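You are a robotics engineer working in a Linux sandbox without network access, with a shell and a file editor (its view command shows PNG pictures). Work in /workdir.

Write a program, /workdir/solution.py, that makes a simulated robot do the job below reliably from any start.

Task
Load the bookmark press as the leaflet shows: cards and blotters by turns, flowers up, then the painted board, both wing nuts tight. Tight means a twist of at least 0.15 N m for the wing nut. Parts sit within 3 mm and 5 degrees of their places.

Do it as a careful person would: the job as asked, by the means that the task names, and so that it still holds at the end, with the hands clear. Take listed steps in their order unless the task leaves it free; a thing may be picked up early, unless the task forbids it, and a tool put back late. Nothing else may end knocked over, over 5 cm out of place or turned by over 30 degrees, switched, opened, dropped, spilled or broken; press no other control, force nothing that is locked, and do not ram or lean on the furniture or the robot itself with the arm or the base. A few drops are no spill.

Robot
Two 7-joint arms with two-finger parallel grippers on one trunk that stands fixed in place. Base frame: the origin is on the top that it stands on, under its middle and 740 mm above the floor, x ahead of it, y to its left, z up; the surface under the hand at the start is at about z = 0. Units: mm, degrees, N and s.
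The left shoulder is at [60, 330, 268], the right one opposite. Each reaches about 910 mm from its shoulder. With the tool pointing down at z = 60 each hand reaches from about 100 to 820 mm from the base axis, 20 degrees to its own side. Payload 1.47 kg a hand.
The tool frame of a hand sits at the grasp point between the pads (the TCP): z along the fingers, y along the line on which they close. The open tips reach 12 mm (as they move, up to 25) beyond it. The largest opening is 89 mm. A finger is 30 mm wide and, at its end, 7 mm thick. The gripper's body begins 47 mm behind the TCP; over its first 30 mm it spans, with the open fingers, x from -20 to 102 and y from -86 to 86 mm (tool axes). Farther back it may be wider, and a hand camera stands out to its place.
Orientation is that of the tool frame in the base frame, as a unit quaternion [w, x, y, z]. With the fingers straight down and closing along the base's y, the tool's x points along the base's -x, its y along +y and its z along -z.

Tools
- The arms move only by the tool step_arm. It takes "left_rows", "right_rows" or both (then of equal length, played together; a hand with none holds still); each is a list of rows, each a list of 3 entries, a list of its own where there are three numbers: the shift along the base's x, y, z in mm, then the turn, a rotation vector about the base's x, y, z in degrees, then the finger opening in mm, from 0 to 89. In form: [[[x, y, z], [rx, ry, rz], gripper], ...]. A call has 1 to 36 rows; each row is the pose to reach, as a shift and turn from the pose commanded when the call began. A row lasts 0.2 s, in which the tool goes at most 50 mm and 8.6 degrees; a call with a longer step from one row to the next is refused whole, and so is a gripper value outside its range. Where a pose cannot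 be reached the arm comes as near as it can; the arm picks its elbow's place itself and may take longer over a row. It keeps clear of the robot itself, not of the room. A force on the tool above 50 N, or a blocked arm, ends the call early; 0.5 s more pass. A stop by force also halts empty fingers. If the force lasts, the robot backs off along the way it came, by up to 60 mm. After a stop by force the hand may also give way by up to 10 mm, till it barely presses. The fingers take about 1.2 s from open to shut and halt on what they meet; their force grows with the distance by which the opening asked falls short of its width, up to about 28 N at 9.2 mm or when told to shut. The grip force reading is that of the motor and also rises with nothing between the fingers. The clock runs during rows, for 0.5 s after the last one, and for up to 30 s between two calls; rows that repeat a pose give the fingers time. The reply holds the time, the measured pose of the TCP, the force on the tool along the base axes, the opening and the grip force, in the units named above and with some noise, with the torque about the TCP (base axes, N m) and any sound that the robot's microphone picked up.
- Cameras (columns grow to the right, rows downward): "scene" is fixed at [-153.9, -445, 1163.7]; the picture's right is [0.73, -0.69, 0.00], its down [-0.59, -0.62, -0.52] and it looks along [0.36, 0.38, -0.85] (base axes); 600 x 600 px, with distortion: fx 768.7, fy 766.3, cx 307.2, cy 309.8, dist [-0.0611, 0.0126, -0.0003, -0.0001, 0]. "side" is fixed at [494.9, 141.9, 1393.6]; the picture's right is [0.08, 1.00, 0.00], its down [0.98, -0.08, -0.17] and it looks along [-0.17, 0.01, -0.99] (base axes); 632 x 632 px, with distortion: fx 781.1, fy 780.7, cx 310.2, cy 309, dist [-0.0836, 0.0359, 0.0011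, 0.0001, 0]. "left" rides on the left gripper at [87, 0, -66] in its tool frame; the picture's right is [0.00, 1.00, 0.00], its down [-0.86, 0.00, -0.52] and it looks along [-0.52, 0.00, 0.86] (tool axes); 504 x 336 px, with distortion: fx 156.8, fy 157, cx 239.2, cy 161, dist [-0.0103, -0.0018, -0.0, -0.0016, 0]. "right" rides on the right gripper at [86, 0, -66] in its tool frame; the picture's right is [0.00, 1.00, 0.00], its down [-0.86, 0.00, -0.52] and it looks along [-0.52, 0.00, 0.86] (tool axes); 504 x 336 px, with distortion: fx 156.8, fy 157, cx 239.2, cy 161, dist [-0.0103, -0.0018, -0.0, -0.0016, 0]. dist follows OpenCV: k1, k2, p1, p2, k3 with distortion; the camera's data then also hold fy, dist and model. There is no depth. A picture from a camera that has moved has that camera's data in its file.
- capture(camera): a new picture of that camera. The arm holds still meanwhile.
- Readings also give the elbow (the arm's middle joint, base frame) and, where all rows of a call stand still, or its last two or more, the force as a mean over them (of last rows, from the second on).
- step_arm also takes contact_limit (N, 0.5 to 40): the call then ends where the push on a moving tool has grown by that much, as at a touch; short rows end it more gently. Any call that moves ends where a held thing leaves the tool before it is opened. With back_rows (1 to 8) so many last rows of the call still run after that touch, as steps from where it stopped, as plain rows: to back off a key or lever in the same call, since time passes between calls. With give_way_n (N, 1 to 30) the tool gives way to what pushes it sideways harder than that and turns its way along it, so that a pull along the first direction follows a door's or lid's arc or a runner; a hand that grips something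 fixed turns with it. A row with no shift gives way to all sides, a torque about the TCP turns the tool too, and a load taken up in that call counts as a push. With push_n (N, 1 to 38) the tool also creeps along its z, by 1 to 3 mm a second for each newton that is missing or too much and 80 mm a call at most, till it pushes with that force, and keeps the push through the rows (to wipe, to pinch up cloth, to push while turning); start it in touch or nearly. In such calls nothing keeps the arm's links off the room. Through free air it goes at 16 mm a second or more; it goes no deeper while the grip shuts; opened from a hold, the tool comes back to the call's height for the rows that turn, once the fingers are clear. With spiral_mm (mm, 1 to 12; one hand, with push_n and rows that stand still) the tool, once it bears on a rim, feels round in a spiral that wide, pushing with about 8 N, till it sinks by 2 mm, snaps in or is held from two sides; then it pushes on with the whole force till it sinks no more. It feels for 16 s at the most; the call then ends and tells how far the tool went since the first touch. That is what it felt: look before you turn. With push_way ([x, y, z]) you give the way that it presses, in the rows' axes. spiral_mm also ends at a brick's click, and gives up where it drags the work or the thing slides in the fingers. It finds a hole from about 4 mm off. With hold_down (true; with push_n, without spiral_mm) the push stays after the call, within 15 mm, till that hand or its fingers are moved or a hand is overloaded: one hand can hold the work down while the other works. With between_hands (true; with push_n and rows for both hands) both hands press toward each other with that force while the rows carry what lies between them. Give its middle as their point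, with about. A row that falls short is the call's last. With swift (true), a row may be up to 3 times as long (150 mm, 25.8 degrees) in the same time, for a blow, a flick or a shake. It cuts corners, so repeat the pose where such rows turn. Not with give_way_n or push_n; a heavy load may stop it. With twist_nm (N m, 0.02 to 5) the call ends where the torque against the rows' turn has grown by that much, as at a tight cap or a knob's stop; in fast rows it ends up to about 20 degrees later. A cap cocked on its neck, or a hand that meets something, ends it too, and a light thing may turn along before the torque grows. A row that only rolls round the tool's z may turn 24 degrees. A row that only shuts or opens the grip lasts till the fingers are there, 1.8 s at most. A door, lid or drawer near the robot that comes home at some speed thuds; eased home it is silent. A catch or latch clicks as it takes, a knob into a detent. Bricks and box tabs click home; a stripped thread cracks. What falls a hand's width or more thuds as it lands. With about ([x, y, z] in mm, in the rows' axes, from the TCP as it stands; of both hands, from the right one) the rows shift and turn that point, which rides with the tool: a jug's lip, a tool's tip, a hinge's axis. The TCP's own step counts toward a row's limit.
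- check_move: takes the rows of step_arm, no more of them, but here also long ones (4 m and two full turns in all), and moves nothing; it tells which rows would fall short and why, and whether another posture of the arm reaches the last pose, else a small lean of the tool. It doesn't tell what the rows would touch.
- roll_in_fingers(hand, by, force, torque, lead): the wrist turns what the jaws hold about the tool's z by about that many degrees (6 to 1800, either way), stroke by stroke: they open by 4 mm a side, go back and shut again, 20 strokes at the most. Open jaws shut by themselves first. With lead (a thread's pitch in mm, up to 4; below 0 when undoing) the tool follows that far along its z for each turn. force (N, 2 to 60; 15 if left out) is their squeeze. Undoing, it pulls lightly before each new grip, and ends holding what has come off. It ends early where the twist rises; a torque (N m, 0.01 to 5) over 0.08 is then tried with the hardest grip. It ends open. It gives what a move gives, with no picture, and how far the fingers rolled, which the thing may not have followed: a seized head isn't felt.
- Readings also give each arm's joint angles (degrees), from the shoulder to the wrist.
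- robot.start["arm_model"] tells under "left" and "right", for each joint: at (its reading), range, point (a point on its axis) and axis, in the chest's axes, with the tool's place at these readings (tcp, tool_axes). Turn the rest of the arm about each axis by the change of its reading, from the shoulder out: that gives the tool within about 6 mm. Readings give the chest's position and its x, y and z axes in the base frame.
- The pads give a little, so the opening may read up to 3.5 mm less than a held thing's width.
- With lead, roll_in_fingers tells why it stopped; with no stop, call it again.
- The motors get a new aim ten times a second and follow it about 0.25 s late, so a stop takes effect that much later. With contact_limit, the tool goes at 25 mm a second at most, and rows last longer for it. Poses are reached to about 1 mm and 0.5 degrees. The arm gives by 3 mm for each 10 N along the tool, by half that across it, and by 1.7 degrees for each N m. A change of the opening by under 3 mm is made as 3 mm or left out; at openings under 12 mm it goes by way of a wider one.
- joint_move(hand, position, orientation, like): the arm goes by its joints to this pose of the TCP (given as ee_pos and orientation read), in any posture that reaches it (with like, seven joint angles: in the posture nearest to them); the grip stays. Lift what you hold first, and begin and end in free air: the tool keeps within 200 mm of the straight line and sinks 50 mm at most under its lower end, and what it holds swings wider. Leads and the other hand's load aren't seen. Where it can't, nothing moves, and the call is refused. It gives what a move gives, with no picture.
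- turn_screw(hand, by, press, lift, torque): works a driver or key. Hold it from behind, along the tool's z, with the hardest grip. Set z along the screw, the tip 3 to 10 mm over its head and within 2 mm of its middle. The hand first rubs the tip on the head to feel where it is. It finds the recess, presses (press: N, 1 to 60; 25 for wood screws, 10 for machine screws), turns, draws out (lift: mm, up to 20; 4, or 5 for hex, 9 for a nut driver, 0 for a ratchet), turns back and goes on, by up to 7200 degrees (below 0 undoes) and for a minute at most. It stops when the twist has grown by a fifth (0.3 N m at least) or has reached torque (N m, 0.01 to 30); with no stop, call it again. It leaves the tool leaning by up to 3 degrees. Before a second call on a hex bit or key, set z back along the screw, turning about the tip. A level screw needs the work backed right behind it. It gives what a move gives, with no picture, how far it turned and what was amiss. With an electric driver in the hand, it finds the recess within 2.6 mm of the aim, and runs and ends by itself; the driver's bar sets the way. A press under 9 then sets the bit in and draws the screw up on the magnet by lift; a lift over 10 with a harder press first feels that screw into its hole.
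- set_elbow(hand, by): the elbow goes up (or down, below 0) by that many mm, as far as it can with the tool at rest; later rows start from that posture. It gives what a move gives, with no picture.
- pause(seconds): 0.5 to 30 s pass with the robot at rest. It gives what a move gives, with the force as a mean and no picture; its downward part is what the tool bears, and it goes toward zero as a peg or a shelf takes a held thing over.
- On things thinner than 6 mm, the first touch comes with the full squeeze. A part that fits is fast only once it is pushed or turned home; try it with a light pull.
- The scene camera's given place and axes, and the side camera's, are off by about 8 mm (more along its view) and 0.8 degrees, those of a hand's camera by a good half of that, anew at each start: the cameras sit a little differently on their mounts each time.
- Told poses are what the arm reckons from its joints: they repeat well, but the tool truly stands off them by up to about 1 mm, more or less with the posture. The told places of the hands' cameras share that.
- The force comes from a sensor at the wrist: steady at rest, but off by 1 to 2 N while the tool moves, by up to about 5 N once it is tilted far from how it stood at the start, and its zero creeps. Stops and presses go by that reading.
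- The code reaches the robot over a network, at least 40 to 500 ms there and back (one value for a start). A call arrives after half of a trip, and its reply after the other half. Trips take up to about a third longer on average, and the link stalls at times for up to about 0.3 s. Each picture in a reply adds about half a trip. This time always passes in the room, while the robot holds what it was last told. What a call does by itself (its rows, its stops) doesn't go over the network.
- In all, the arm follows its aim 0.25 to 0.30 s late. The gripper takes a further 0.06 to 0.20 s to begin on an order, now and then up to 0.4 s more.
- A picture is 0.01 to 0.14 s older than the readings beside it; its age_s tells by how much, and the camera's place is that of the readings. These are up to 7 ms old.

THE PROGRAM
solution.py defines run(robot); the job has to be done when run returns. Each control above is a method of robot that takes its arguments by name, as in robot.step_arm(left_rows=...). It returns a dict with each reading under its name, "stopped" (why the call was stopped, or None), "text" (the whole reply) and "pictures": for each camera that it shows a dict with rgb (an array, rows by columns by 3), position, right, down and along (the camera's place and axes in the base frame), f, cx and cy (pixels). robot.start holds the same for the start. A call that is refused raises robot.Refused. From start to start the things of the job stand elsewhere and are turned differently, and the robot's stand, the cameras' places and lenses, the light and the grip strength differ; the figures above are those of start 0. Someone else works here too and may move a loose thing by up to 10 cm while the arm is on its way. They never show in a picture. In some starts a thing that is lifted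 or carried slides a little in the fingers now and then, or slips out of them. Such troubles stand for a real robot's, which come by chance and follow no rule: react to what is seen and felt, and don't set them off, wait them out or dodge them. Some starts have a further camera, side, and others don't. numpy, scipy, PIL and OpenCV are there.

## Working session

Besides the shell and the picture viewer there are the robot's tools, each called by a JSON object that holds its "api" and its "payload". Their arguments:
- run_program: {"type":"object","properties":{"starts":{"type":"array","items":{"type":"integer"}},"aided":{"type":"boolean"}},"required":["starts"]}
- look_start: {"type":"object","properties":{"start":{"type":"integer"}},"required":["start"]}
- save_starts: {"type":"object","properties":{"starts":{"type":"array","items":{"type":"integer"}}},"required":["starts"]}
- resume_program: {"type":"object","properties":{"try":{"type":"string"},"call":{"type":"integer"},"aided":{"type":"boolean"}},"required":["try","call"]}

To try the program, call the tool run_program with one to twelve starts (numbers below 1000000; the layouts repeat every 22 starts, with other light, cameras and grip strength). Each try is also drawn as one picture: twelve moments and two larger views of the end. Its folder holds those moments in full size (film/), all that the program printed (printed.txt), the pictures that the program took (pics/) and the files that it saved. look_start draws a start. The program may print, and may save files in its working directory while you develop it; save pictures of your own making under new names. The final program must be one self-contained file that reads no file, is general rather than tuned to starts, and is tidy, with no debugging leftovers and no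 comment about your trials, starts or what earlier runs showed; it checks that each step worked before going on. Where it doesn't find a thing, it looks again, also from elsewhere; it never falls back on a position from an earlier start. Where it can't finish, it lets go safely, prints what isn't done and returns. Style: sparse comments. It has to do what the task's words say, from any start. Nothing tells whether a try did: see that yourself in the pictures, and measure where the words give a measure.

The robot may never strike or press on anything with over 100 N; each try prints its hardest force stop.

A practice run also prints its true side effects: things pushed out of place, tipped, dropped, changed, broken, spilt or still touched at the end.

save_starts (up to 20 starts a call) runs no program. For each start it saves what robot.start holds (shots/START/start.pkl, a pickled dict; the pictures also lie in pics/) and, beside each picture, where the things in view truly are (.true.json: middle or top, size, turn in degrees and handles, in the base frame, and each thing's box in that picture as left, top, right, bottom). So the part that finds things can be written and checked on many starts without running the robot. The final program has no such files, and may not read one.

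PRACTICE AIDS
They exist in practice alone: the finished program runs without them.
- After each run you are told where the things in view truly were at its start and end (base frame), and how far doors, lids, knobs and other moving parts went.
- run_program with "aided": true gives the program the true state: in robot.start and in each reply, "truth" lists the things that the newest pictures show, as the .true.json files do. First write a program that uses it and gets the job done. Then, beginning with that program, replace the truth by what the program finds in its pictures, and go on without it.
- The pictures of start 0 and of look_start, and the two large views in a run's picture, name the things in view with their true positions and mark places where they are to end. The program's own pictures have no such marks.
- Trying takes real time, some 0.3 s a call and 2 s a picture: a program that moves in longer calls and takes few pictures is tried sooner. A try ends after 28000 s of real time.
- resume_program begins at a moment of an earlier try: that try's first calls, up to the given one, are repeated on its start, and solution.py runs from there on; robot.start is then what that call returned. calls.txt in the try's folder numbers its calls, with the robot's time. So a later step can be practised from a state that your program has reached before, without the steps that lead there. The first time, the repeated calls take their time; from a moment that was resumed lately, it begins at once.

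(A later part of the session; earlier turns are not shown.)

```bash
cd /workdir && ls dev dev/src && wc -l dev/src/* && cat dev/build.py dev/data.py dev/dbg.py && cat dev/src/a_core.py dev/src/b_shot.py
```

```text
dev:
build.py
cam.py
collect.py
data.py
dbg.py
lst.py
m0.png
m1.png
mont.py
nuts.pkl
self.pkl
src
src_old
t1.py
t2.py
t3.py
t4.py
t5.py
t6.py
t_col.py
t_kin.py
t_map.py
t_self.py
t_self2.py
t_view.py
x0.py

dev/src:
a_core.py
b_shot.py
c_sheet.py
d_nut.py
e_room.py
f_arm.py
g_job.py
h_nuts.py
z_run.py
  102 dev/src/a_core.py
  115 dev/src/b_shot.py
  139 dev/src/c_sheet.py
  149 dev/src/d_nut.py
   62 dev/src/e_room.py
  258 dev/src/f_arm.py
  354 dev/src/g_job.py
  176 dev/src/h_nuts.py
   18 dev/src/z_run.py
 1373 total
import glob,sys,re
s=''.join(open(f).read() for f in sorted(glob.glob('/workdir/dev/src/*.py')))
if 'final' in sys.argv: s=''.join(l for l in s.splitlines(True) if not l.lstrip().startswith('dbg('))
else: s+=open('/workdir/dev/dbg.py').read()
for f in sys.argv[1:]:
    if f.endswith('.py'): s+=open(f).read()
compile(s,'solution.py','exec'); open('/workdir/solution.py','w').write(s); print(s.count('\n'),'lines')
import pickle,glob,sys,time
for f in sorted(glob.glob('/workdir/dev/src/*.py')): exec(compile(open(f).read(),f,'exec'))
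def dbg(*a): VERB and print(*a)
VERB=0
truth=keep=lambda *a:""
PIL=np.array([[0,0,0],[60,330,0],[60,-330,0.]])
PAL=np.uint8([[90,140,220],[200,200,200],[120,200,120],[200,140,60],[255,150,200],[240,240,80],[0,100,0],[255,0,0],[0,0,0]])
KIND={'press base':'base','corrugated card':'card','daisy blotter':'daisy','fern blotter':'fern','painted board':'board'}
ST=[0,2,3,5,7,8,10,11,13,15,18,20]
def load(s):
    D=pickle.load(open(f'/workdir/runs/013_start{s}/log.pkl','rb'))
    for h in('left','right'):
        g=colour_gains([e['pic'] for e in D['log'] if e['cam']==h and e['tag']=='survey'][:2]); m=np.zeros(6)
        for e in D['log']:
            if e['cam']==h: e['shot']=Shot(e['pic'],g,m,e['pose']*[1,1,1,1,1,-1],e['gap'],False,PIL)
    return D
def save(name,im): cv2.imwrite(name,np.clip(im,0,255).astype(np.uint8)[...,::-1])
def tile(ims,n):
    ims=list(ims); ims+=[ims[0]*0]*(-len(ims)%n)
    return np.vstack([np.hstack(ims[i:i+n]) for i in range(0,len(ims),n)])
np.set_printoptions(suppress=True,precision=2,linewidth=200)


import pickle as _pk, time as _tm, os as _os
_out=[None]; _n=[0]; _t0=_tm.time()
np.set_printoptions(suppress=True,precision=2,linewidth=250,legacy='1.25')
def dbg(*a):
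    if _out[0] is None: _out[0]=open('out.txt','w',buffering=1)
    if a[0]=='STEP': a+=('real',round(_tm.time()-_t0))
    print(*[' '.join(str(x).split()) if not isinstance(x,str) else x for x in a],file=_out[0])
def keep(picture,arm):
    _n[0]+=1
    p=dict(picture); p['rgb']=cv2.imencode('.png',np.asarray(p['rgb']))[1]
    with open('shots.pkl','ab') as f: _pk.dump((p,arm.gains,arm.mount,arm.pose,arm.gap,arm.load in THICKNESS,arm.side,_T[0]),f)
    return _n[0]-1
_T=[[]]
def truth(arm,name,near=None):
    t=[t for t in _T[0] if name in t['name'] and 'tray' not in t['name']]
    if near is not None: t.sort(key=lambda t:np.linalg.norm(np.array(t['centre'][:2])-near[:2]))
    return ('T',t[0]['centre'],t[0]['yaw'],t[0]['tilt']) if t else ''
class _Spy:
    def __init__(s,r): s.r=r; s.start=r.start; s.Refused=r.Refused
    def __getattr__(s,n):
        def f(**k):
            r=getattr(s.r,n)(**k)
            if r.get('truth'): _T[0]=r['truth']
            if n=='check_move' and 'short' in r['text']: dbg('  check',r['text'][r['text'].find('('):][:90])
            return r
        return f
_run=run
def run(robot): _run(_Spy(robot))
"""Loads the bookmark press: card, daisies, card, fern, card, painted board, two wing nuts.

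A pose is x, y, z, yaw, pitch, roll. A sheet's frame sits on its top face, a nut's under its hub.
A hand's frame sits at the TCP with z up the wrist and the camera on the side of -x.
"""
from functools import cached_property

import cv2
import numpy as np
from scipy import ndimage, optimize
from scipy.spatial.transform import Rotation

ORDER = ("card", "daisy", "card", "fern", "card", "board")
THICKNESS = {"base": 14.0, "card": 4.0, "daisy": 2.5, "fern": 2.5, "board": 10.0}
HALF_LENGTH, HALF_WIDTH = 100.0, 28.0
HOLE_X, HOLE_RADIUS = 82.0, 3.9
BOLT_TOP, BOLT_RADIUS = 51.0, 3.0
RAIL_TOP, RIM_TOP, TRAY_FLOOR = 18.0, 12.0, 6.0
PAD_HALF = 15.5
LENS = np.array([-87.0, 0.0, 66.0])
UP = np.array([0.0, 0.0, 1.0])
DOWNWARD = np.diag([-1.0, 1.0, -1.0])


class Trouble(Exception):
    """A step did not work out."""


# ---------------------------------------------------------------- geometry

def wrap(angle, period=360.0):
    return (angle + period / 2) % period - period / 2


def length(v):
    return np.linalg.norm(v, axis=-1)


def unit(v):
    return v / np.maximum(length(v)[..., None], 1e-9)


def heading(angle):
    a = np.radians(angle)
    return np.stack([np.cos(a), np.sin(a), np.zeros_like(a)], -1)


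def bearing(v):
    return np.degrees(np.arctan2(v[..., 1], v[..., 0]))


def grid(*axes):
    return np.stack(np.meshgrid(*axes, indexing="ij"), -1).reshape(-1, len(axes)).astype(float)


def offset(x=0.0, y=0.0, z=0.0, yaw=0.0, pitch=0.0, roll=0.0):
    return np.stack(np.broadcast_arrays(x, y, z, yaw, pitch, roll), -1).astype(float)


def axes_of(pose):
    angles = np.moveaxis(np.radians(pose[..., 3:]), -1, 0)
    (ca, cb, cc), (sa, sb, sc) = np.cos(angles), np.sin(angles)
    return np.stack([ca * cb, ca * sb * sc - sa * cc, ca * sb * cc + sa * sc,
                     sa * cb, sa * sb * sc + ca * cc, sa * sb * cc - ca * sc,
                     -sb, cb * sc, cb * cc], -1).reshape(pose.shape[:-1] + (3, 3))


def pose_of(position, axes):
    angles = [np.arctan2(axes[..., 1, 0], axes[..., 0, 0]), -np.arcsin(np.clip(axes[..., 2, 0], -1, 1)),
              np.arctan2(axes[..., 2, 1], axes[..., 2, 2])]
    return np.concatenate([position, np.degrees(np.stack(angles, -1))], -1)


def to_world(pose, points):
    return np.asarray(points, float) @ axes_of(pose).swapaxes(-1, -2) + pose[..., None, :3]


def to_local(pose, points):
    return (points - pose[..., None, :3]) @ axes_of(pose)


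def compose(pose, inner):
    return pose_of(to_world(pose, inner[..., None, :3])[..., 0, :], axes_of(pose) @ axes_of(inner))


def relative(pose, other):
    return pose_of(to_local(pose, other[..., None, :3])[..., 0, :], axes_of(pose).swapaxes(-1, -2) @ axes_of(other))


def segment_distance(points, a, b):
    share = np.clip(((points - a) * (b - a)).sum(-1) / np.maximum(((b - a) ** 2).sum(-1), 1e-9), 0, 1)
    return length(points - a - share[..., None] * (b - a))


def sheet_distance(pose, points):
    """How far points lie outside a sheet's outline."""
    return (np.abs(to_local(pose, points)[..., :2]) - [HALF_LENGTH, HALF_WIDTH]).max(-1)


def tip_reach(gap):
    """How far the finger tips stand beyond the TCP."""
    return np.interp(gap, [0, 14, 25, 36, 46, 56, 70, 80, 89], [24.3, 25.1, 25.1, 24.5, 23.4, 21.8, 18.7, 15.7, 12.3])


# ---------------------------------------------------------------- pictures

TABLE, GREY, TRAY, WOOD, PINK, YELLOW, LEAF, PETAL, DARK = range(9)
# log(red / green) and log(blue / green), once the picture is balanced on the table's colour
HUES = ((TABLE, -0.12, 0.13), (TABLE, -0.25, 0.2), (GREY, 0.0, 0.01), (GREY, 0.03, -0.07), (TRAY, -0.13, -0.1),
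        (TRAY, -0.12, -0.25), (WOOD, 0.15, -0.22), (WOOD, 0.2, -0.38), (WOOD, 0.3, -0.6), (WOOD, 0.4, -0.9),
        (PINK, 0.22, 0.1), (PINK, 0.38, 0.1), (YELLOW, 0.03, -0.4), (YELLOW, 0.05, -0.65), (LEAF, -0.3, -0.6),
        (PETAL, 0.75, -0.3), (PETAL, 0.2, 0.45))


def hues_of(rgb, gains=1):
    unclipped = np.where(rgb > 250, 1.1 * rgb, rgb).astype(np.float32)
    soft = cv2.GaussianBlur(unclipped * gains, (0, 0), 0.8) + 4
    return np.log(soft[..., ::2] / soft[..., 1:2])


def colour_gains(shots):
    """Channel gains that give the table top, the commonest bluish thing, its usual colour."""
    hues = np.vstack([hues_of(shot.raw)[:180:2, 130:370:2].reshape(-1, 2) for shot in shots])
    blueness = hues[:, 1] - hues[:, 0]
    table = np.median(hues[blueness > np.percentile(blueness, 65)], 0)
    for _ in range(4):
        table = np.median(hues[length(hues - table) < 0.06], 0)
    red, blue = np.exp(HUES[0][1:] - table)
    return np.float32([red, 1, blue])


def hidden_by_hand(points, gap, holding):
    """Which points of the hand's frame the fingers or a held sheet hide from the camera."""
    ray = points - LENS
    share = (-PAD_HALF - LENS[0]) / np.maximum(ray[..., :1], 1e-6)
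    _, y, z = np.moveaxis(LENS + share * ray, -1, 0)
    hidden = (share[..., 0] < 1) & (z > -tip_reach(gap) - 10) & ((1.45 * np.abs(y) > gap / 2 - 7) | (z > 30))
    if holding:
        hidden |= np.abs(ray[..., 1]) < -0.45 * ray[..., 2]
    return hidden


class Shot:
    """A picture of a hand camera. The mount is the camera's own shift and turn from its told place."""

    def __init__(self, picture, gains, mount, hand, gap, holding, pillars):
        self.raw, self.gains = np.asarray(picture["rgb"]), gains
        self.told_place = np.array(picture["position"], float)
        self.told_axes = Rotation.from_matrix(np.array([picture[k] for k in ("right", "down", "along")]).T).as_matrix()
        self.focus = np.array([picture["f"], picture.get("fy", picture["f"])])
        self.centre = np.array([picture["cx"], picture["cy"]])
        self.dist = picture.get("dist", np.zeros(5))
        self.mount, self.hand, self.gap, self.holding, self.pillars = mount, hand, gap, holding, pillars

    @cached_property
    def rgb(self):
        return self.raw.astype(np.float32) * self.gains

    @cached_property
    def hues(self):
        return hues_of(self.raw, self.gains)

    @cached_property
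    def labels(self):
        known = np.float32(HUES)
        labels = known[length(self.hues[:, :, None] - known[:, 1:]).argmin(-1), 0].astype(np.uint8)
        labels[cv2.blur(self.rgb, (3, 3)).max(-1) < 40] = DARK
        return labels

    @property
    def place(self):
        return self.told_place + self.told_axes @ self.mount[:3]

    def project(self, points, mount=None):
        seen = to_local(self.mount if mount is None else mount, (points - self.told_place) @ self.told_axes)
        x, y = np.moveaxis(np.clip(seen[..., :2] / np.maximum(seen[..., 2:], 1e-3), -2, 2), -1, 0)
        k1, k2, p1, p2, _ = self.dist
        r = x * x + y * y
        gain = 1 + k1 * r + k2 * r * r
        return np.stack([x * gain + 2 * p1 * x * y + p2 * (r + 2 * x * x),
                         y * gain + p1 * (r + 2 * y * y) + 2 * p2 * x * y], -1) * self.focus + self.centre

    def sees(self, points):
        pixels = self.project(points)
        seen = ((pixels > 4) & (pixels < np.array(self.labels.shape[::-1]) - 5)).all(-1)
        seen &= unit(points - self.place) @ self.told_axes[:, 2] > 0.47
        for pillar in self.pillars:
            seen &= segment_distance(pillar[:2], self.place[:2], points[..., :2]) > 60
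        return seen & ~hidden_by_hand(to_local(self.hand, points), self.gap, self.holding)

    def read(self, image, points):
        return sample(image, self.project(points))

    def share(self, labels):
        return cv2.GaussianBlur(np.isin(self.labels, labels).astype(np.float32), (0, 0), 0.7)


def sample(image, pixels):
    count = pixels.size // 2
    where = np.resize(pixels.astype(np.float32), (count // 1024 + 1, 1024, 2))
    way = cv2.INTER_NEAREST if image.dtype == np.uint8 else cv2.INTER_LINEAR
    values = cv2.remap(image, where, None, way, borderMode=cv2.BORDER_REPLICATE)
    return values.reshape((-1,) + image.shape[2:])[:count].reshape(pixels.shape[:-1] + image.shape[2:])


def cells(low, high, step, z=0.0):
    xs, ys = np.arange(low[0], high[0], step), np.arange(low[1], high[1], step)
    return grid(xs, ys, [z]).reshape(len(xs), len(ys), 3)


def mosaic(shots, points):
    """The share of each label at each point; steep, near views count most."""
    votes = np.zeros(points.shape[:-1] + (DARK + 1,), np.float32)
    for shot in shots:
        weight = shot.sees(points) * (300 / length(points - shot.place)) ** 6
        votes += weight[..., None] * (shot.read(shot.labels, points)[..., None] == np.arange(DARK + 1))
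    return votes / (votes.sum(-1, keepdims=True) + 1e-3)
```

```bash
cd /workdir && cat dev/src/c_sheet.py dev/src/d_nut.py
```

```text
# ---------------------------------------------------------------- seeing sheets

GROUND = {"base": [WOOD], "card": [WOOD], "daisy": [PINK], "fern": [YELLOW], "board": [WOOD]}
MOTIF = {"base": [WOOD], "card": [WOOD], "daisy": [PINK, GREY], "fern": [YELLOW, LEAF], "board": [PETAL]}
MOTIF_SHARE = {"base": 1.0, "card": 1.0, "daisy": 0.8, "fern": 0.8, "board": 0.3}
PLAIN_PARTS = np.vstack([grid(np.arange(-92, 93, 8), [-22, 22], [0]), grid([-93, 93], [-14, -8, 8, 14], [0])])
MIDDLE_PART = grid(np.arange(-48, 49, 4), [-8, -4, 0, 4, 8], [0])
LOOSE = np.array([20.0, 20, 8, 10, 5, 3])
FLAT = np.array([20.0, 20, 0.5, 10, 0.1, 0.1])
PLAY = np.array([1.0, 1, 0.01, 0.7, 0.01, 0.01])


def window_mean(image, window):
    return cv2.filter2D(image, -1, window.astype(np.float32) / window.sum(), borderType=cv2.BORDER_CONSTANT)


def spot_sheets(shots, kind, top, low, high, count):
    """Rough poses of the patches that look most like a sheet of this kind."""
    points = cells(low, high, 4, top)
    seen = mosaic(shots, points)
    ground, motif = seen[..., GROUND[kind]].sum(-1), seen[..., MOTIF[kind]].sum(-1)
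    around = 1 - ground - seen[..., GREY] - (kind == "base") * seen[..., TRAY] / 2
    patch = cells((-116, -116), (117, 117), 4)
    yaws = np.arange(0, 180, 4.0)
    scores = []
    for yaw in yaws:
        out = sheet_distance(offset(yaw=yaw), patch)
        middle = (out < -18) & (length(patch) < 50)
        scores.append(window_mean(ground, (out < 0) & (out > -14)) * window_mean(around, (out > 3) & (out < 13))
                      * np.minimum(1, window_mean(motif, middle) / MOTIF_SHARE[kind]))
    best, turned = np.max(scores, 0), yaws[np.argmax(scores, 0)]
    found = []
    while len(found) < count and best.max() > 0.3:
        k = np.unravel_index(best.argmax(), best.shape)
        found.append(offset(*points[k], turned[k]))
        best[sheet_distance(found[-1], points) < 22] = 0
    return found


def sheet_outline(eye, depth):
    """Points, tangents and outward normals of a sheet's silhouette, seen from the eye."""
    sides, ends = grid(np.arange(-96, 97, 4), [-1, 1], [0]), grid([-1, 1], np.arange(-24, 25, 2), [0])
    points = np.vstack([sides * [1, HALF_WIDTH, 0], ends * [HALF_LENGTH, 1, 0]])
    normals = np.vstack([sides * [0, 1, 0], ends * [1, 0, 0]])
    points[((eye - points) * normals).sum(1) > 0, 2] = -depth
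    return points, np.cross(UP, normals), normals


def bolt_outline(eye, height):
    """The same for both bolts, as far as they show against the sheet; the normals point into them."""
    ring = heading(np.arange(0, 360, 20.0))
    parts = []
    for foot in grid([-HOLE_X, HOLE_X], [0], [0]):
        away = unit((foot - eye) * [1, 1, 0])
        parts += [(foot + BOLT_RADIUS * n + height * UP, np.cross(UP, n), -n) for n in ring[ring @ away > 0]]
        parts += [(foot + BOLT_RADIUS * n + z * UP, away + UP, -n)
                  for n in (np.cross(UP, away), np.cross(away, UP)) for z in np.linspace(3, height, 12)]
    points, tangents, normals = np.moveaxis(parts, 1, 0)
    behind = eye + (points - eye) * (eye[2] / (eye[2] - points[:, 2:]))
    keep = sheet_distance(offset(), behind) < -3
    return points[keep], tangents[keep], normals[keep]


def find_edges(shot, ground, pose, outline, reach):
    """Where the ground colour ends along each normal: model points, pixels, pixel normals, number sought."""
    points, tangents, normals = outline
    seen = shot.sees(to_world(pose, points))
    if not seen.any():
        return points[:0], np.zeros((0, 2)), np.zeros((0, 2)), 0
    pixels, ahead, beyond = (shot.project(to_world(pose, (points + 0.2 * way)[seen])) for way in (0, tangents, normals))
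    across = unit(ahead - pixels)[:, ::-1] * [1, -1]
    across *= np.sign(((beyond - pixels) * across).sum(1, keepdims=True))
    steps = np.arange(-reach, reach + 0.1, 0.5)
    line = pixels[:, None] + steps[:, None] * across[:, None]
    drop = sample(ground, line - 1.5 * across[:, None]) - sample(ground, line + 1.5 * across[:, None])
    edges = pixels + steps[(drop * (1 - 0.3 * np.abs(steps) / reach)).argmax(1), None] * across
    fine = np.arange(-2.5, 2.6, 0.5)
    for _ in range(3):
        colours = sample(shot.rgb, edges[:, None] + fine[:, None] * across[:, None])
        outer, contrast = colours[:, -1], colours[:, 0] - colours[:, -1]
        # leave out the outer colour's own direction, so that shadows beside the edge don't count
        contrast -= outer * ((contrast * outer).sum(1) / ((outer ** 2).sum(1) + 2000))[:, None]
        level = (colours - outer[:, None]) @ unit(contrast)[:, :, None]
        inside = np.clip(level / np.maximum(level[:, :1], 1), 0, 1)
        edges += (0.5 * inside.sum(1) - 2.75) * across
    good = (drop.max(1) > 0.4) & (level[:, 0, 0] > 9)
    return points[seen][good], edges[good], across[good], seen.sum()


def fit_outline(shots, kind, guess, outline, size, freedom, reaches, calibrate=False):
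    """Fits a pose, and perhaps the camera's mount, to edges. Also gives the share of edges that agree."""
    grounds = [shot.share(GROUND[kind]) for shot in shots]
    spread = np.r_[freedom, 0.3, [5, 5, 5, 0.6, 0.6, 0.6] if calibrate else []]
    prior = np.r_[guess, np.zeros(len(spread) - 6)]
    state = np.r_[guess, 0, shots[0].mount if calibrate else []]

    def misses(x):
        return np.concatenate([((shot.project(to_world(x[:6], points), x[7:] if calibrate else None) - edges)
                                * across).sum(1) + x[6] for shot, (points, edges, across, _) in zip(shots, found)])

    for reach in reaches:
        found = [find_edges(shot, ground, state[:6], outline(to_local(state[:6], shot.place)[0], size), reach)
                 for shot, ground in zip(shots, grounds)]
        for scale in (reach, reach / 3, reach / 6):
            weights = 1 / np.hypot(1, misses(state) / scale)
            state = optimize.least_squares(lambda x: np.r_[weights * misses(x), (x - prior) / spread],
                                           state, method="lm", xtol=1e-5, ftol=1e-3).x
        if calibrate:
            shots[0].mount[:] = state[7:]
    return state[:6], (np.abs(misses(state)) < 0.8).sum() / max(sum(f[3] for f in found), 20)


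def colour_share(shots, labels, points):
    seen = mosaic(shots, points)
    return seen[:, labels].sum() / max(seen[:, :DARK].sum(), 0.3 * len(points))


def fit_sheet(shots, kind, guess, depth, freedom=LOOSE, calibrate=False):
    """The pose of a sheet near the guess, or None if there is none."""
    pose, agreeing = fit_outline(shots, kind, guess, sheet_outline, depth, freedom, (14, 8, 4, 2.5), calibrate)
    plain = colour_share(shots, GROUND[kind], to_world(pose, PLAIN_PARTS))
    motif = colour_share(shots, MOTIF[kind], to_world(pose, MIDDLE_PART))
    dbg('fit', kind, len(shots), pose, round(agreeing, 2), round(plain, 2), round(motif, 2))
    return pose if agreeing > 0.45 and plain > 0.65 and motif > 0.6 * MOTIF_SHARE[kind] else None


def bolts_show(shots, kind, pose):
    """Whether bright metal stands in the sheet's holes."""
    shanks = to_world(pose, grid([-HOLE_X, HOLE_X], [0], [5, 7, 9]))
    metal = []
    for shot in shots:
        seen = shot.sees(shanks)
        light = shot.rgb.mean(-1)
        bright = shot.read(light, shanks) > 0.45 * np.median(shot.read(light, to_world(pose, PLAIN_PARTS)))
        metal.extend((bright & (shot.read(shot.share(GROUND[kind]), shanks) < 0.6))[seen])
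    dbg('bolts', np.mean(metal))
    return len(metal) > 0 and np.mean(metal) > 0.4


# ---------------------------------------------------------------- seeing nuts

WING = np.array([[6.6, 2.2], [11.2, 2.2], [17.4, 8.2], [18.0, 15.6], [15.5, 18.6], [12.0, 18.2], [5.4, 8.6]])
WING_HALF, HUB_HEIGHT, HUB_RADII = 1.5, 8.4, (7.0, 5.5)
NUT_MIDDLE = np.array([[0.0, 0.0, 9.0]])
LYING = 113.0


def nut_edges():
    """Points along the nut's edges, each with its stretch of edge and the normals of both faces."""
    edges = []

    def add(a, b, one, other):
        count = int(np.ceil(length(b - a) / 3))
        edges.extend((a + (b - a) * (k + 0.5) / count, (b - a) / count, one, other) for k in range(count))

    for side, face in grid([-1, 1], [-1, 1]):
        corners = np.insert(WING * [side, 1], 1, face * WING_HALF, axis=1)
        for a, b in zip(corners, corners[1:]):
            add(a, b, np.array([0, face, 0]), unit(np.cross([0, side, 0], b - a)))
    slope = UP * (HUB_RADII[0] - HUB_RADII[1]) / HUB_HEIGHT
    for angle in np.r_[30:151:20, 210:331:20]:
        ahead, behind = heading(angle + 10.0), heading(angle - 10.0)
        for radius, z, end in zip(HUB_RADII, (0, HUB_HEIGHT), (-UP, UP)):
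            add(radius * behind + z * UP, radius * ahead + z * UP, end, heading(angle) + slope)
        add(HUB_RADII[0] * heading(angle), HUB_RADII[1] * heading(angle) + HUB_HEIGHT * UP, behind + slope, ahead + slope)
    return np.moveaxis(edges, 1, 0)


NUT_POINTS, NUT_STRETCHES, *NUT_FACES = nut_edges()


def metal_of(shot):
    return np.clip(1.3 - length(shot.hues - np.float32([0.0, 0.03])) / 0.11, 0, 1)


def spot_nuts(shots, points, allowed, count):
    """Places of the small patches that look most like bare metal."""
    total, weights = 0, 0.02
    for shot in shots:
        light = np.log(shot.rgb.mean(-1) + 15)
        busy = cv2.blur(np.abs(light - cv2.blur(light, (9, 9))), (7, 7))
        tinted = cv2.dilate(shot.share([WOOD, YELLOW, PINK]), np.ones((3, 3)))
        weight = shot.sees(points) * (300 / length(points - shot.place)) ** 6
        total = total + weight * shot.read((0.3 + metal_of(shot)) * np.tanh(busy / 0.05) * (1 - tinted), points)
        weights = weights + weight
    metal = cv2.GaussianBlur(total / weights, (0, 0), 3)
    along_lines = np.max([np.roll(metal, way, (0, 1)) + np.roll(metal, -way, (0, 1))
                          for way in np.rint(14 * heading(np.arange(0, 180, 15))[:, :2]).astype(int)], 0) / 2
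    score = (metal - along_lines) * allowed
    found = []
    while len(found) < count and score.max() > 0.05:
        found.append(points[np.unravel_index(score.argmax(), score.shape)])
        dbg('spot', found[-1], round(score.max(), 2))
        score[length(points - found[-1]) < 32] = 0
    return found


def resting_nuts(states):
    """Nut poses from x and y of the middle, the height of what it lies on, and its angles."""
    poses = states * [0, 0, 0, 1, 1, 1]
    poses[:, :2] = states[:, :2] - to_world(poses, NUT_MIDDLE)[:, 0, :2]
    poses[:, 2] = states[:, 2] - to_world(poses, NUT_POINTS)[..., 2].min(1)
    return poses


def nut_scores(shots, images, poses, blur):
    """How well the pictures show the silhouettes of nuts in these poses."""
    total = 0
    axes = axes_of(poses)
    for shot, image in zip(shots, images):
        view = unit(to_local(poses, shot.place)[:, 0] - NUT_MIDDLE)
        who, edge = np.nonzero((view @ NUT_FACES[0].T) * (view @ NUT_FACES[1].T) < 0)
        out = np.cross(NUT_STRETCHES[edge], view[who])
        step = blur * unit(out) * np.sign((out * (NUT_FACES[0] + NUT_FACES[1])[edge]).sum(1, keepdims=True))
        pairs = np.stack([NUT_POINTS[edge] - step, NUT_POINTS[edge] + step], 1)
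        values = shot.read(image, pairs @ axes[who].swapaxes(1, 2) + poses[who, None, :3])
        metal, light = (values[:, 0] - values[:, 1]).T
        evidence = metal + 0.7 * np.tanh(np.abs(light) / 0.2) - 0.25
        total = total + np.bincount(who, evidence * length(out), len(poses))
    return total / (100 * len(shots))


def fit_nut(shots, near, radius, floors):
    """The nut pose that explains the pictures best, and its score."""
    images = [np.dstack([metal_of(s), np.log(cv2.GaussianBlur(s.rgb.mean(-1), (0, 0), 0.6) + 15)]) for s in shots]
    random = np.random.default_rng(0)
    shifts = np.arange(-radius, radius + 1, 3.0)
    results = []
    for floor in floors:
        for pitches, roll, give, handicap in (([0], LYING, 0, 0), ([0], 0, 0, 0), ([-15, 15], 92, 1, 0.05)):
            states = grid(near[0] + shifts, near[1] + shifts, [floor], np.arange(0, 360 if roll else 180, 15), pitches, [roll])
            for blur, keep in zip(np.geomspace(2.2, 0.7, 7), (30, 16, 10, 8, 6, 4, 1)):
                scores = nut_scores(shots, images, resting_nuts(states), blur)
                best = states[np.argsort(-scores)[:keep]]
                spread = blur ** 2 * np.array([0.25, 0.25, 0, 1.5, 2 * give, 2 * give])
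                states = np.vstack([best, best[random.integers(keep, size=300)] + random.normal(0, spread, (300, 6))])
                states[:, 5] = np.minimum(states[:, 5], LYING - 0.8 * np.abs(states[:, 4]))
            results.append((resting_nuts(best)[0], scores.max() - handicap))
    return max(results, key=lambda result: result[1])


class Relief:
    """The heights of table, tray floor, rims and rails round a nut."""

    def __init__(self, shots, near):
        self.low = near[:2] - 70
        seen = {z: mosaic(shots, cells(self.low, near[:2] + 70, 1, z)) for z in (0, RIM_TOP, RAIL_TOP)}
        table, tray = (cv2.GaussianBlur(seen[0][..., labels].sum(-1), (0, 0), 5) for labels in ([TABLE], [TRAY, LEAF]))
        heights = np.select([(seen[RAIL_TOP][..., WOOD] > 0.75) & (ndimage.maximum_filter(table, 25) < 0.3),
                             seen[RIM_TOP][..., WOOD] > 0.75, tray > table], [RAIL_TOP, RIM_TOP, TRAY_FLOOR])
        self.heights = ndimage.maximum_filter(heights, 3)

    def at(self, points):
        k = np.clip(np.rint(points[..., :2] - self.low).astype(int), 0, len(self.heights) - 2)
        return self.heights[k[..., 0], k[..., 1]]


def nut_grasps(nut, height_at):
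    """Hand poses that get the nut between the pads, the openings for them, and how doubtful each is."""
    yaw, pitch, roll, along = grid(np.arange(0, 360, 15), (-25, -12, 0, 15, 30, 45, 65), (-20, -10, 0, 10, 20),
                                   np.arange(-10, 11, 2)).T
    points = to_world(nut, NUT_POINTS)
    hands = offset(*to_world(nut, NUT_MIDDLE)[0], nut[3] + yaw, pitch, roll)
    hands[:, :3] += (along * np.where(pitch, 1, 2))[:, None] * heading(hands[:, 3])
    across = to_local(hands, points)[..., 1]
    gaps = np.ptp(across, axis=1) + 9
    reach = tip_reach(gaps - 9)
    hands = compose(hands, offset(-PAD_HALF * np.sign(pitch), (across.max(1) + across.min(1)) / 2, reach))
    x, side, out = grid(np.linspace(-PAD_HALF, PAD_HALF, 8), [-1, 1], [-4, 0, 4, 8]).T
    tips = to_world(hands, offset(x, side * (gaps[:, None] / 2 + out), -reach[:, None])[..., :3])
    hands[:, 2] += (height_at(tips) - tips[..., 2]).max(1) + 0.7
    across = to_local(hands, points)[..., 1]
    hands[:, :3] += (across.max(1) + across.min(1))[:, None] / 2 * heading(hands[:, 3] + 90)

    local = to_local(hands, points)
    depth = np.minimum(PAD_HALF - np.abs(local[..., 0]), local[..., 2] + reach[:, None])
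    doubt, contacts = np.abs(roll) / 30, []
    for side in (-1, 1):
        levels = [np.where(depth > least, side * local[..., 1], -99) for least in (-1, 0.5, 1.5, 3)]
        first, sure = levels[0].max(1), levels[1].max(1)
        doubt += sum(np.minimum(first - level.max(1), 3) for level in levels[1:]) / 3 + 9 * (levels[2].max(1) < -90)
        touching = (levels[1] > sure[:, None] - 0.8)[..., None]
        contacts.append((touching * local).sum(1) / touching.sum(1))
    span = contacts[1] - contacts[0]
    doubt += 3 * length(span[:, ::2]) / np.maximum(span[:, 1], 1) + np.maximum(0, 9 - span[:, 1]) / 2
    return hands, gaps, doubt
```

```bash
cd /workdir && cat dev/src/e_room.py dev/src/f_arm.py
```

```text
# ---------------------------------------------------------------- the room

LEAFLET_HALF_WIDTH, LEAFLET_DEPTH, LEAFLET_HEIGHT = 210.0, 190.0, 270.0
WALL_GAP = 250.0
MAP_LOW, MAP_HIGH = (-60, -780), (720, 780)


class Room:
    """The table, and what the arms have to keep clear of. Until it is seen, the worst is assumed."""

    def __init__(self, start):
        shoulders = [np.add(start["arm_model"][side]["point"][0], start["chest position"]) for side in ("left", "right")]
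        self.pillars = np.vstack([np.zeros(3)] + shoulders) * [1, 1, 0]
        self.wall = min(-640.0, start["right_ee_pos"][1] - 140)
        self.sides = (-390.0, 390.0)
        self.leaflet_foot, self.leaflet_middle, self.leaflet_half = 460.0, 0.0, 1000.0
        self.press = None
        self.points = cells(MAP_LOW, MAP_HIGH, 4)
        self.bare = np.zeros(self.points.shape[:2], bool)

    def learn(self, shots):
        seen = mosaic(shots, self.points)
        xs, ys = self.points[:, 0, 0], self.points[0, :, 1]
        top = seen[(xs > 0) & (xs < 400)][..., [TABLE, TRAY]].sum(-1).mean(0)
        parts = ndimage.label(ndimage.grey_closing(top, 9) > 0.15)[0]
        self.sides = tuple(ys[parts == parts[np.abs(ys).argmin()]][[0, -1]])
        self.wall = min(self.wall, max(self.sides[0], -640) - WALL_GAP)

        paper = ndimage.uniform_filter(seen[..., GREY], (10, int(LEAFLET_HALF_WIDTH / 2)))
        step = (np.roll(paper, -5, 0) - np.roll(paper, 5, 0)) * ((xs > 400) & (xs < 630))[:, None]
        if step.max() > 0.4:
            self.leaflet_foot, self.leaflet_middle, _ = self.points[np.unravel_index(step.argmax(), step.shape)]
            self.leaflet_half = LEAFLET_HALF_WIDTH + 10
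        self.bare = (seen[..., TABLE] > 0.6) & self.on_table(self.points)
        dbg('room', self.sides, self.wall, self.leaflet_foot, self.leaflet_middle, step.max())

    def on_table(self, points):
        x, y = points[..., 0], points[..., 1]
        beside_leaflet = np.abs(y - self.leaflet_middle) > self.leaflet_half
        return ((y > self.sides[0] + 10) & (y < self.sides[1] - 10) & (x > -40)
                & (x < self.leaflet_foot - 15 + beside_leaflet * (LEAFLET_DEPTH - 15))
                & (length(points[..., None, :2] - self.pillars[:, :2]).min(-1) > 72))

    def free_radius(self, points, taken):
        """How far the bare table reaches round each point."""
        free = self.bare.copy()
        for pose, is_sheet in taken:
            free &= sheet_distance(pose, self.points) > 0 if is_sheet else length(self.points[..., :2] - pose[:2]) > 24
        radius = 4 * ndimage.distance_transform_edt(free).astype(np.float32)
        return sample(radius, ((points[..., :2] - MAP_LOW) / 4)[..., ::-1])

    def clearance(self, points):
        x, y, z = np.moveaxis(points, -1, 0)
        leaflet = np.maximum.reduce([0.85 * (self.leaflet_foot - 10 - x) + 0.52 * z, z - LEAFLET_HEIGHT,
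                                     np.abs(y - self.leaflet_middle) - self.leaflet_half])
        post, *columns = self.pillars
        return np.minimum.reduce([leaflet, self.leaflet_foot + LEAFLET_DEPTH - 20 - x, y - self.wall,
                                  segment_distance(points, post, post + 120 * UP) - 42,
                                  segment_distance(points, post + [-30, 0, 140], post + [-200, 0, 750]) - 35]
                                 + [segment_distance(points, foot, foot + 268 * UP) - 60 for foot in columns])


# ---------------------------------------------------------------- the arms

# x, y, z and radius in the hand's frame
HAND_BALLS = np.array([[0, 0, -6, 20], [0, 55, 0, 20], [0, -55, 0, 20], [0, 58, 65, 24], [0, -58, 65, 24],
                       [0, 0, 90, 42], [-92, 0, 75, 25], [0, 0, 170, 45], [0, 0, 247, 50]], float)
SHEET_BALLS = np.array([[80, 0, -15, 34], [-80, 0, -15, 34]], float)
CRUISE = 125.0
WIDE_OPEN = 89.0


class Linkage:
    """Kinematics of one arm, for many joint sets at once."""

    def __init__(self, model, chest):
        self.at = np.array(model["at"], float)
        self.low, self.high = np.array(model["range"], float).T
        self.axis = unit(np.array(model["axis"], float))
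        self.point = np.array(list(model["point"]) + [model["tcp"]], float) + chest
        self.hand = np.array(model["tool_axes"], float).T @ DOWNWARD
        self.shoulder = self.point[0]
        self.cross = np.array([np.cross(np.eye(3), a) for a in self.axis])

    def forward(self, joints):
        """Places of the joints and the TCP, axes of the joints, axes of the hand."""
        angle = np.radians(joints - self.at)[:, :, None, None]
        own = np.eye(3) + np.sin(angle) * self.cross + (1 - np.cos(angle)) * (self.cross @ self.cross)
        frame = np.eye(3)
        places, axes = [np.tile(self.shoulder, (len(joints), 1))], []
        for k in range(7):
            frame = frame @ own[:, k]
            axes.append(frame @ self.axis[k])
            places.append(places[-1] + frame @ (self.point[k + 1] - self.point[k]))
        return np.stack(places, 1), np.stack(axes, 1), frame @ self.hand

    def follow(self, joints, poses, rounds):
        """Moves the joints by the least amount to the poses."""
        goal = axes_of(poses)
        for _ in range(rounds):
            places, axes, hand = self.forward(joints)
            error = np.hstack([(poses[:, :3] - places[:, 7]) / 300, np.cross(hand, goal, axis=1).sum(2) / 2])
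            jacobian = np.concatenate([np.cross(axes, places[:, 7:] - places[:, :7]) / 300, axes], 2)
            normal = jacobian.swapaxes(1, 2) @ jacobian + 1e-3 * np.eye(6)
            step = np.degrees(jacobian @ np.linalg.solve(normal, error[:, :, None]))[:, :, 0]
            joints = joints + step / np.maximum(1, np.abs(step).max(1, keepdims=True) / 25)
        return joints

    def natural(self, poses):
        """Joints for the poses with the elbow up."""
        azimuth = bearing(poses[:, :3] + 200 * axes_of(poses)[:, :, 2] - self.shoulder)
        joints = np.tile([0.0, -15, 0, 130, 0, 65, 0], (len(poses), 1))
        joints[:, 0] = azimuth * np.sign(self.axis[0, 2])
        joints[:, 6] = wrap(poses[:, 3] - azimuth - 180) * -np.sign(self.axis[0, 2])
        joints = self.follow(joints, poses, 8)
        joints[:, 6] = wrap(joints[:, 6])
        return joints


def between(poses, step, turn=7.5):
    """The poses along straight lines through the given ones, without the first."""
    parts = []
    for a, b in zip(poses, poses[1:]):
        count = np.ceil(max(length(b[:3] - a[:3]) / step, length(b[3:] - a[3:]) / turn))
        parts.extend(np.linspace(a, b, int(count) + 1)[1:])
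    return np.array(parts or poses[-1:])


def rows_for(start, poses, gap):
    turns = Rotation.from_matrix(axes_of(poses) @ axes_of(start).T).as_rotvec(degrees=True)
    return [[shift, turn, float(gap)] for shift, turn in zip((poses - start)[:, :3].tolist(), turns.tolist())]


class Arm:
    def __init__(self, robot, side, room):
        self.robot, self.side, self.room = robot, side, room
        self.sign = 1 if side == "left" else -1
        self.links = Linkage(robot.start["arm_model"][side], robot.start["chest position"])
        self.rest = offset(290, self.sign * 490, 235, self.sign * -120)
        self.rest_joints = self.links.natural(self.rest[None])[0]
        places = self.links.forward(self.rest_joints[None])[0][0]
        self.resting_balls = np.c_[places[[0, 3, 4, 6, 7]], [95, 95, 85, 115, 90]]
        self.other = None
        self.mount, self.gains, self.calibrated = np.zeros(6), np.ones(3, np.float32), False
        self.asked_gap, self.load = WIDE_OPEN, None
        self.note(robot.start)

    def note(self, reply):
        w, x, y, z = reply[self.side + "_orientation"]
        self.pose = pose_of(np.array(reply[self.side + "_ee_pos"], float),
                            Rotation.from_quat([x, y, z, w]).as_matrix() @ DOWNWARD)
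        self.joints = np.array(reply[self.side + "_joint angles"], float)
        self.gap = reply[self.side + "_finger_gap"]
        self.push, self.twist = reply[self.side + "_ft_force"][2], reply[self.side + "_moment"][2]

    def play(self, rows, **options):
        reply = self.robot.step_arm(**{self.side + "_rows": rows}, **options)
        self.note(reply)
        dbg(' ', self.side[0], reply['time_s'], self.pose, self.gap, reply[self.side + '_ft_force'], self.twist, options or '', (reply['stopped'] or '')[:100], [k for k in reply if 'reach' in k or 'sound' in k or 'heard' in k] or '')
        return reply["stopped"]

    def unwrapped(self, pose):
        return np.r_[pose[:3], self.pose[3] + wrap(pose[3] - self.pose[3]), pose[4:]]

    def run(self, poses, **options):
        """Plays the poses, one a row; tells why it was stopped, if it was."""
        start = self.pose
        for part in np.array_split(poses, np.ceil(len(poses) / 23)):
            stopped = self.play(rows_for(start, part, self.asked_gap), **options)
            if stopped:
                return stopped
            start = part[-1]
        return None

    def follow(self, poses):
        stopped = self.run(poses)
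        miss = relative(poses[-1], self.pose)
        if stopped or length(miss[:3]) > 8 or length(miss[3:]) > 4:
            raise Trouble(f"the {self.side} hand did not arrive ({stopped or 'out of reach'})")

    def move(self, pose, step=45):
        self.follow(between([self.pose, self.unwrapped(pose)], step))

    def rise(self, by, step=45):
        self.move(self.pose + offset(z=by), step)

    def line_up(self, pose):
        """Comes down on the pose in short steps, each of which corrects the one before."""
        for above in (6, 3, 1.5, 0.7, 0):
            self.move(pose + offset(z=above), 20)
            miss = relative(pose, self.pose)
            if above <= 3 and length(miss[:2]) < 0.3 and abs(miss[3]) < 0.2:
                break

    def sink(self, z, step=2.0, limit=3):
        """Goes straight down to the height; tells whether it touched something on the way."""
        goal = np.r_[self.pose[:2], z, self.pose[3:]]
        return bool(self.run(between([self.pose, goal], step), contact_limit=limit))

    def grip(self, gap):
        self.asked_gap = gap
        self.run(self.pose[None])

    def shoot(self):
        picture = self.robot.capture(camera=self.side)["pictures"][self.side]
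        dbg('shot', keep(picture, self))
        return Shot(picture, self.gains, self.mount, self.pose, self.gap, self.load in THICKNESS, self.room.pillars)

    def margin(self, joints, poses, with_sheet):
        """How far the arm stays from obstacles and the ends of its joints, in about mm."""
        places, _, hand = self.links.forward(joints)
        balls = np.vstack([HAND_BALLS, SHEET_BALLS]) if with_sheet else HAND_BALLS
        elbow, wrist = places[:, 3:4], places[:, 4:5]
        centres = np.concatenate([to_world(poses, balls[:, :3]), wrist, (wrist + elbow) / 2, elbow], 1)
        radii = np.r_[balls[:, 3], 55, 55, 75]
        others = self.other.resting_balls
        clear = np.minimum(self.room.clearance(centres), (length(centres[:, :, None] - others[:, :3]) - others[:, 3]).min(2))
        if self.room.press is not None:
            at_work = sheet_distance(self.room.press, poses[:, None, :3]) < 0
            off_press = np.maximum(sheet_distance(self.room.press, centres), centres[..., 2] - BOLT_TOP - 12)
            clear = np.minimum(clear, off_press + 1000 * at_work)
        slack = np.minimum(joints - self.links.low, self.links.high - joints) - [5, 3, 5, 1, 5, 5, 8]
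        missed = (length(places[:, 7] - poses[:, :3]) > 3) | (np.abs(hand - axes_of(poses)).max((1, 2)) > 0.03)
        return np.minimum.reduce([(clear - radii).min(1), (slack * [1, 1, 1, 3, 1, 1, 1]).min(1),
                                  joints[:, 3] - 30]) - 1000 * missed

    def strain(self, poses, with_sheet=False):
        """A cost for each pose that grows near obstacles, and is infinite where the arm can't go."""
        flat = poses.reshape(-1, 6)
        margin = self.margin(self.links.natural(flat), flat, with_sheet)
        return np.where(margin > 0, np.exp(-np.abs(margin) / 12), np.inf).reshape(poses.shape[:-1])

    def route(self, goal, above):
        """Poses that lead to just above the goal, from where it can be reached; or None."""
        paths = []
        near = self.unwrapped(goal)
        for end in (near, near - offset(yaw=360 * np.sign(near[3] - self.pose[3]))):
            first, last = (p + offset(z=max(0, CRUISE - p[2])) for p in (self.pose, end + offset(z=above)))
            out, back = (offset(330, p[1], p[2] + 30, p[3]) for p in (first, last))
            for vias in ([], [out], [back], [out, back]):
                paths.append(between([self.pose, first, *vias, last, end + offset(z=above)], 45))
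        paths.sort(key=len)
        whole = [np.vstack([path, path[-1] - offset(z=above)]) for path in paths]
        joints = np.tile(self.joints, (len(paths), 1))
        with_sheet = self.load in THICKNESS
        worst = np.zeros(len(paths))
        for k in range(len(whole[-1])):
            poses = np.array([path[min(k, len(path) - 1)] for path in whole])
            joints = self.links.follow(joints, poses, 3)
            worst = np.minimum(worst, self.margin(joints, poses, with_sheet))
        for k in np.argsort(np.ceil(-worst / 4), kind="stable"):
            rows = rows_for(self.pose, whole[k][::-1][::len(whole[k]) // 36 + 1][::-1], self.asked_gap)
            if worst[k] > -10 and f"{self.side} hand would fall short" not in self.robot.check_move(**{self.side + "_rows": rows}):
                return paths[k]
        dbg('no route', self.side, goal, worst)
        return None

    def approach(self, goals, costs=0, above=0):
        """Goes to, or to just above, the cheapest of the goals that it can reach; tells which."""
        self.other.park()
        way = length(goals[:, :3] - self.pose[:3]) / 1500 + np.abs(wrap(goals[:, 3] - self.pose[3])) / 600
        costs = costs + way + self.strain(goals, self.load in THICKNESS)
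        for _ in range(2):
            left = costs.copy()
            for _ in range(min(8, np.isfinite(costs).sum())):
                k = left.argmin()
                path = self.route(goals[k], above)
                if path is not None:
                    self.follow(path)
                    return k
                left += 2 * (length(relative(goals[k], goals)) < 25)
                left[k] = np.inf
            self.park()
        raise Trouble(f"the {self.side} hand finds no way there")

    def park(self):
        if length(relative(self.rest, self.pose)) > 10:
            path = self.route(self.rest, 0)
            if path is None:
                self.rise(max(0, self.rest[2] - self.pose[2]))
            else:
                self.follow(path)
        if np.abs(self.joints - self.rest_joints).max() > 15:
            x, y, z, w = Rotation.from_matrix(axes_of(self.rest) @ DOWNWARD).as_quat().tolist()
            dbg('reset', self.side, self.joints)
            self.note(self.robot.joint_move(hand=self.side, position=self.rest[:3].tolist(), orientation=[w, x, y, z],
                                            like=self.rest_joints.tolist()))

    def views(self, points, count, heights, pitches=(0,), yaw=None, turning=0.0):
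        """Pictures of the points from different sides, near the yaw if one is given."""
        middle = points.mean(0)
        span = np.arange(-125, 126, 25) if np.ptp(points, axis=0).max() > 100 else np.arange(-90, 91, 18)
        x, y, z, turn, pitch = grid(span, span, heights, np.arange(0, 360, 20), pitches).T
        hands = offset(middle[0] + x, middle[1] + y, z, turn + (yaw or 0), pitch)
        hands[:, :2] -= (axes_of(hands) @ LENS)[:, :2]
        eyes = to_world(hands, LENS[None])
        local = to_local(hands, points)
        ahead, aside, up = np.moveaxis(local - LENS, -1, 0)
        unseen = ((ahead < 0.17 * up) | (np.abs(aside) > 0.6 * ahead - up)
                  | hidden_by_hand(local, self.gap, self.load in THICKNESS))
        for pillar in self.room.pillars:
            unseen |= segment_distance(pillar[:2], eyes[..., :2], points[:, :2]) < 62
        sight = unit(eyes[:, 0] - middle)
        costs = 8 * unseen.mean(1) + length(eyes - points).mean(1) / 150 + 3 * (1 - sight[:, 2])
        if yaw is not None:
            costs += np.abs(wrap(turn)) / 50
        if self.room.press is not None:
            costs[(z < 105) & (sheet_distance(self.room.press, hands[:, :3]) < 60)] = np.inf
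        order = np.argsort(costs)[:2500]
        order = order[np.isfinite(self.strain(hands[order], self.load in THICKNESS))][:900]
        hands, sight, costs = hands[order], sight[order], costs[order]
        shots = []
        for _ in range(count):
            k = self.approach(hands, costs)
            shots.append(self.shoot())
            costs += 1.5 * np.exp(-(length(sight - sight[k]) / 0.45) ** 2)
            costs += turning * np.exp(-(wrap(hands[:, 3] - hands[k, 3]) / 60) ** 2)
        return shots
```

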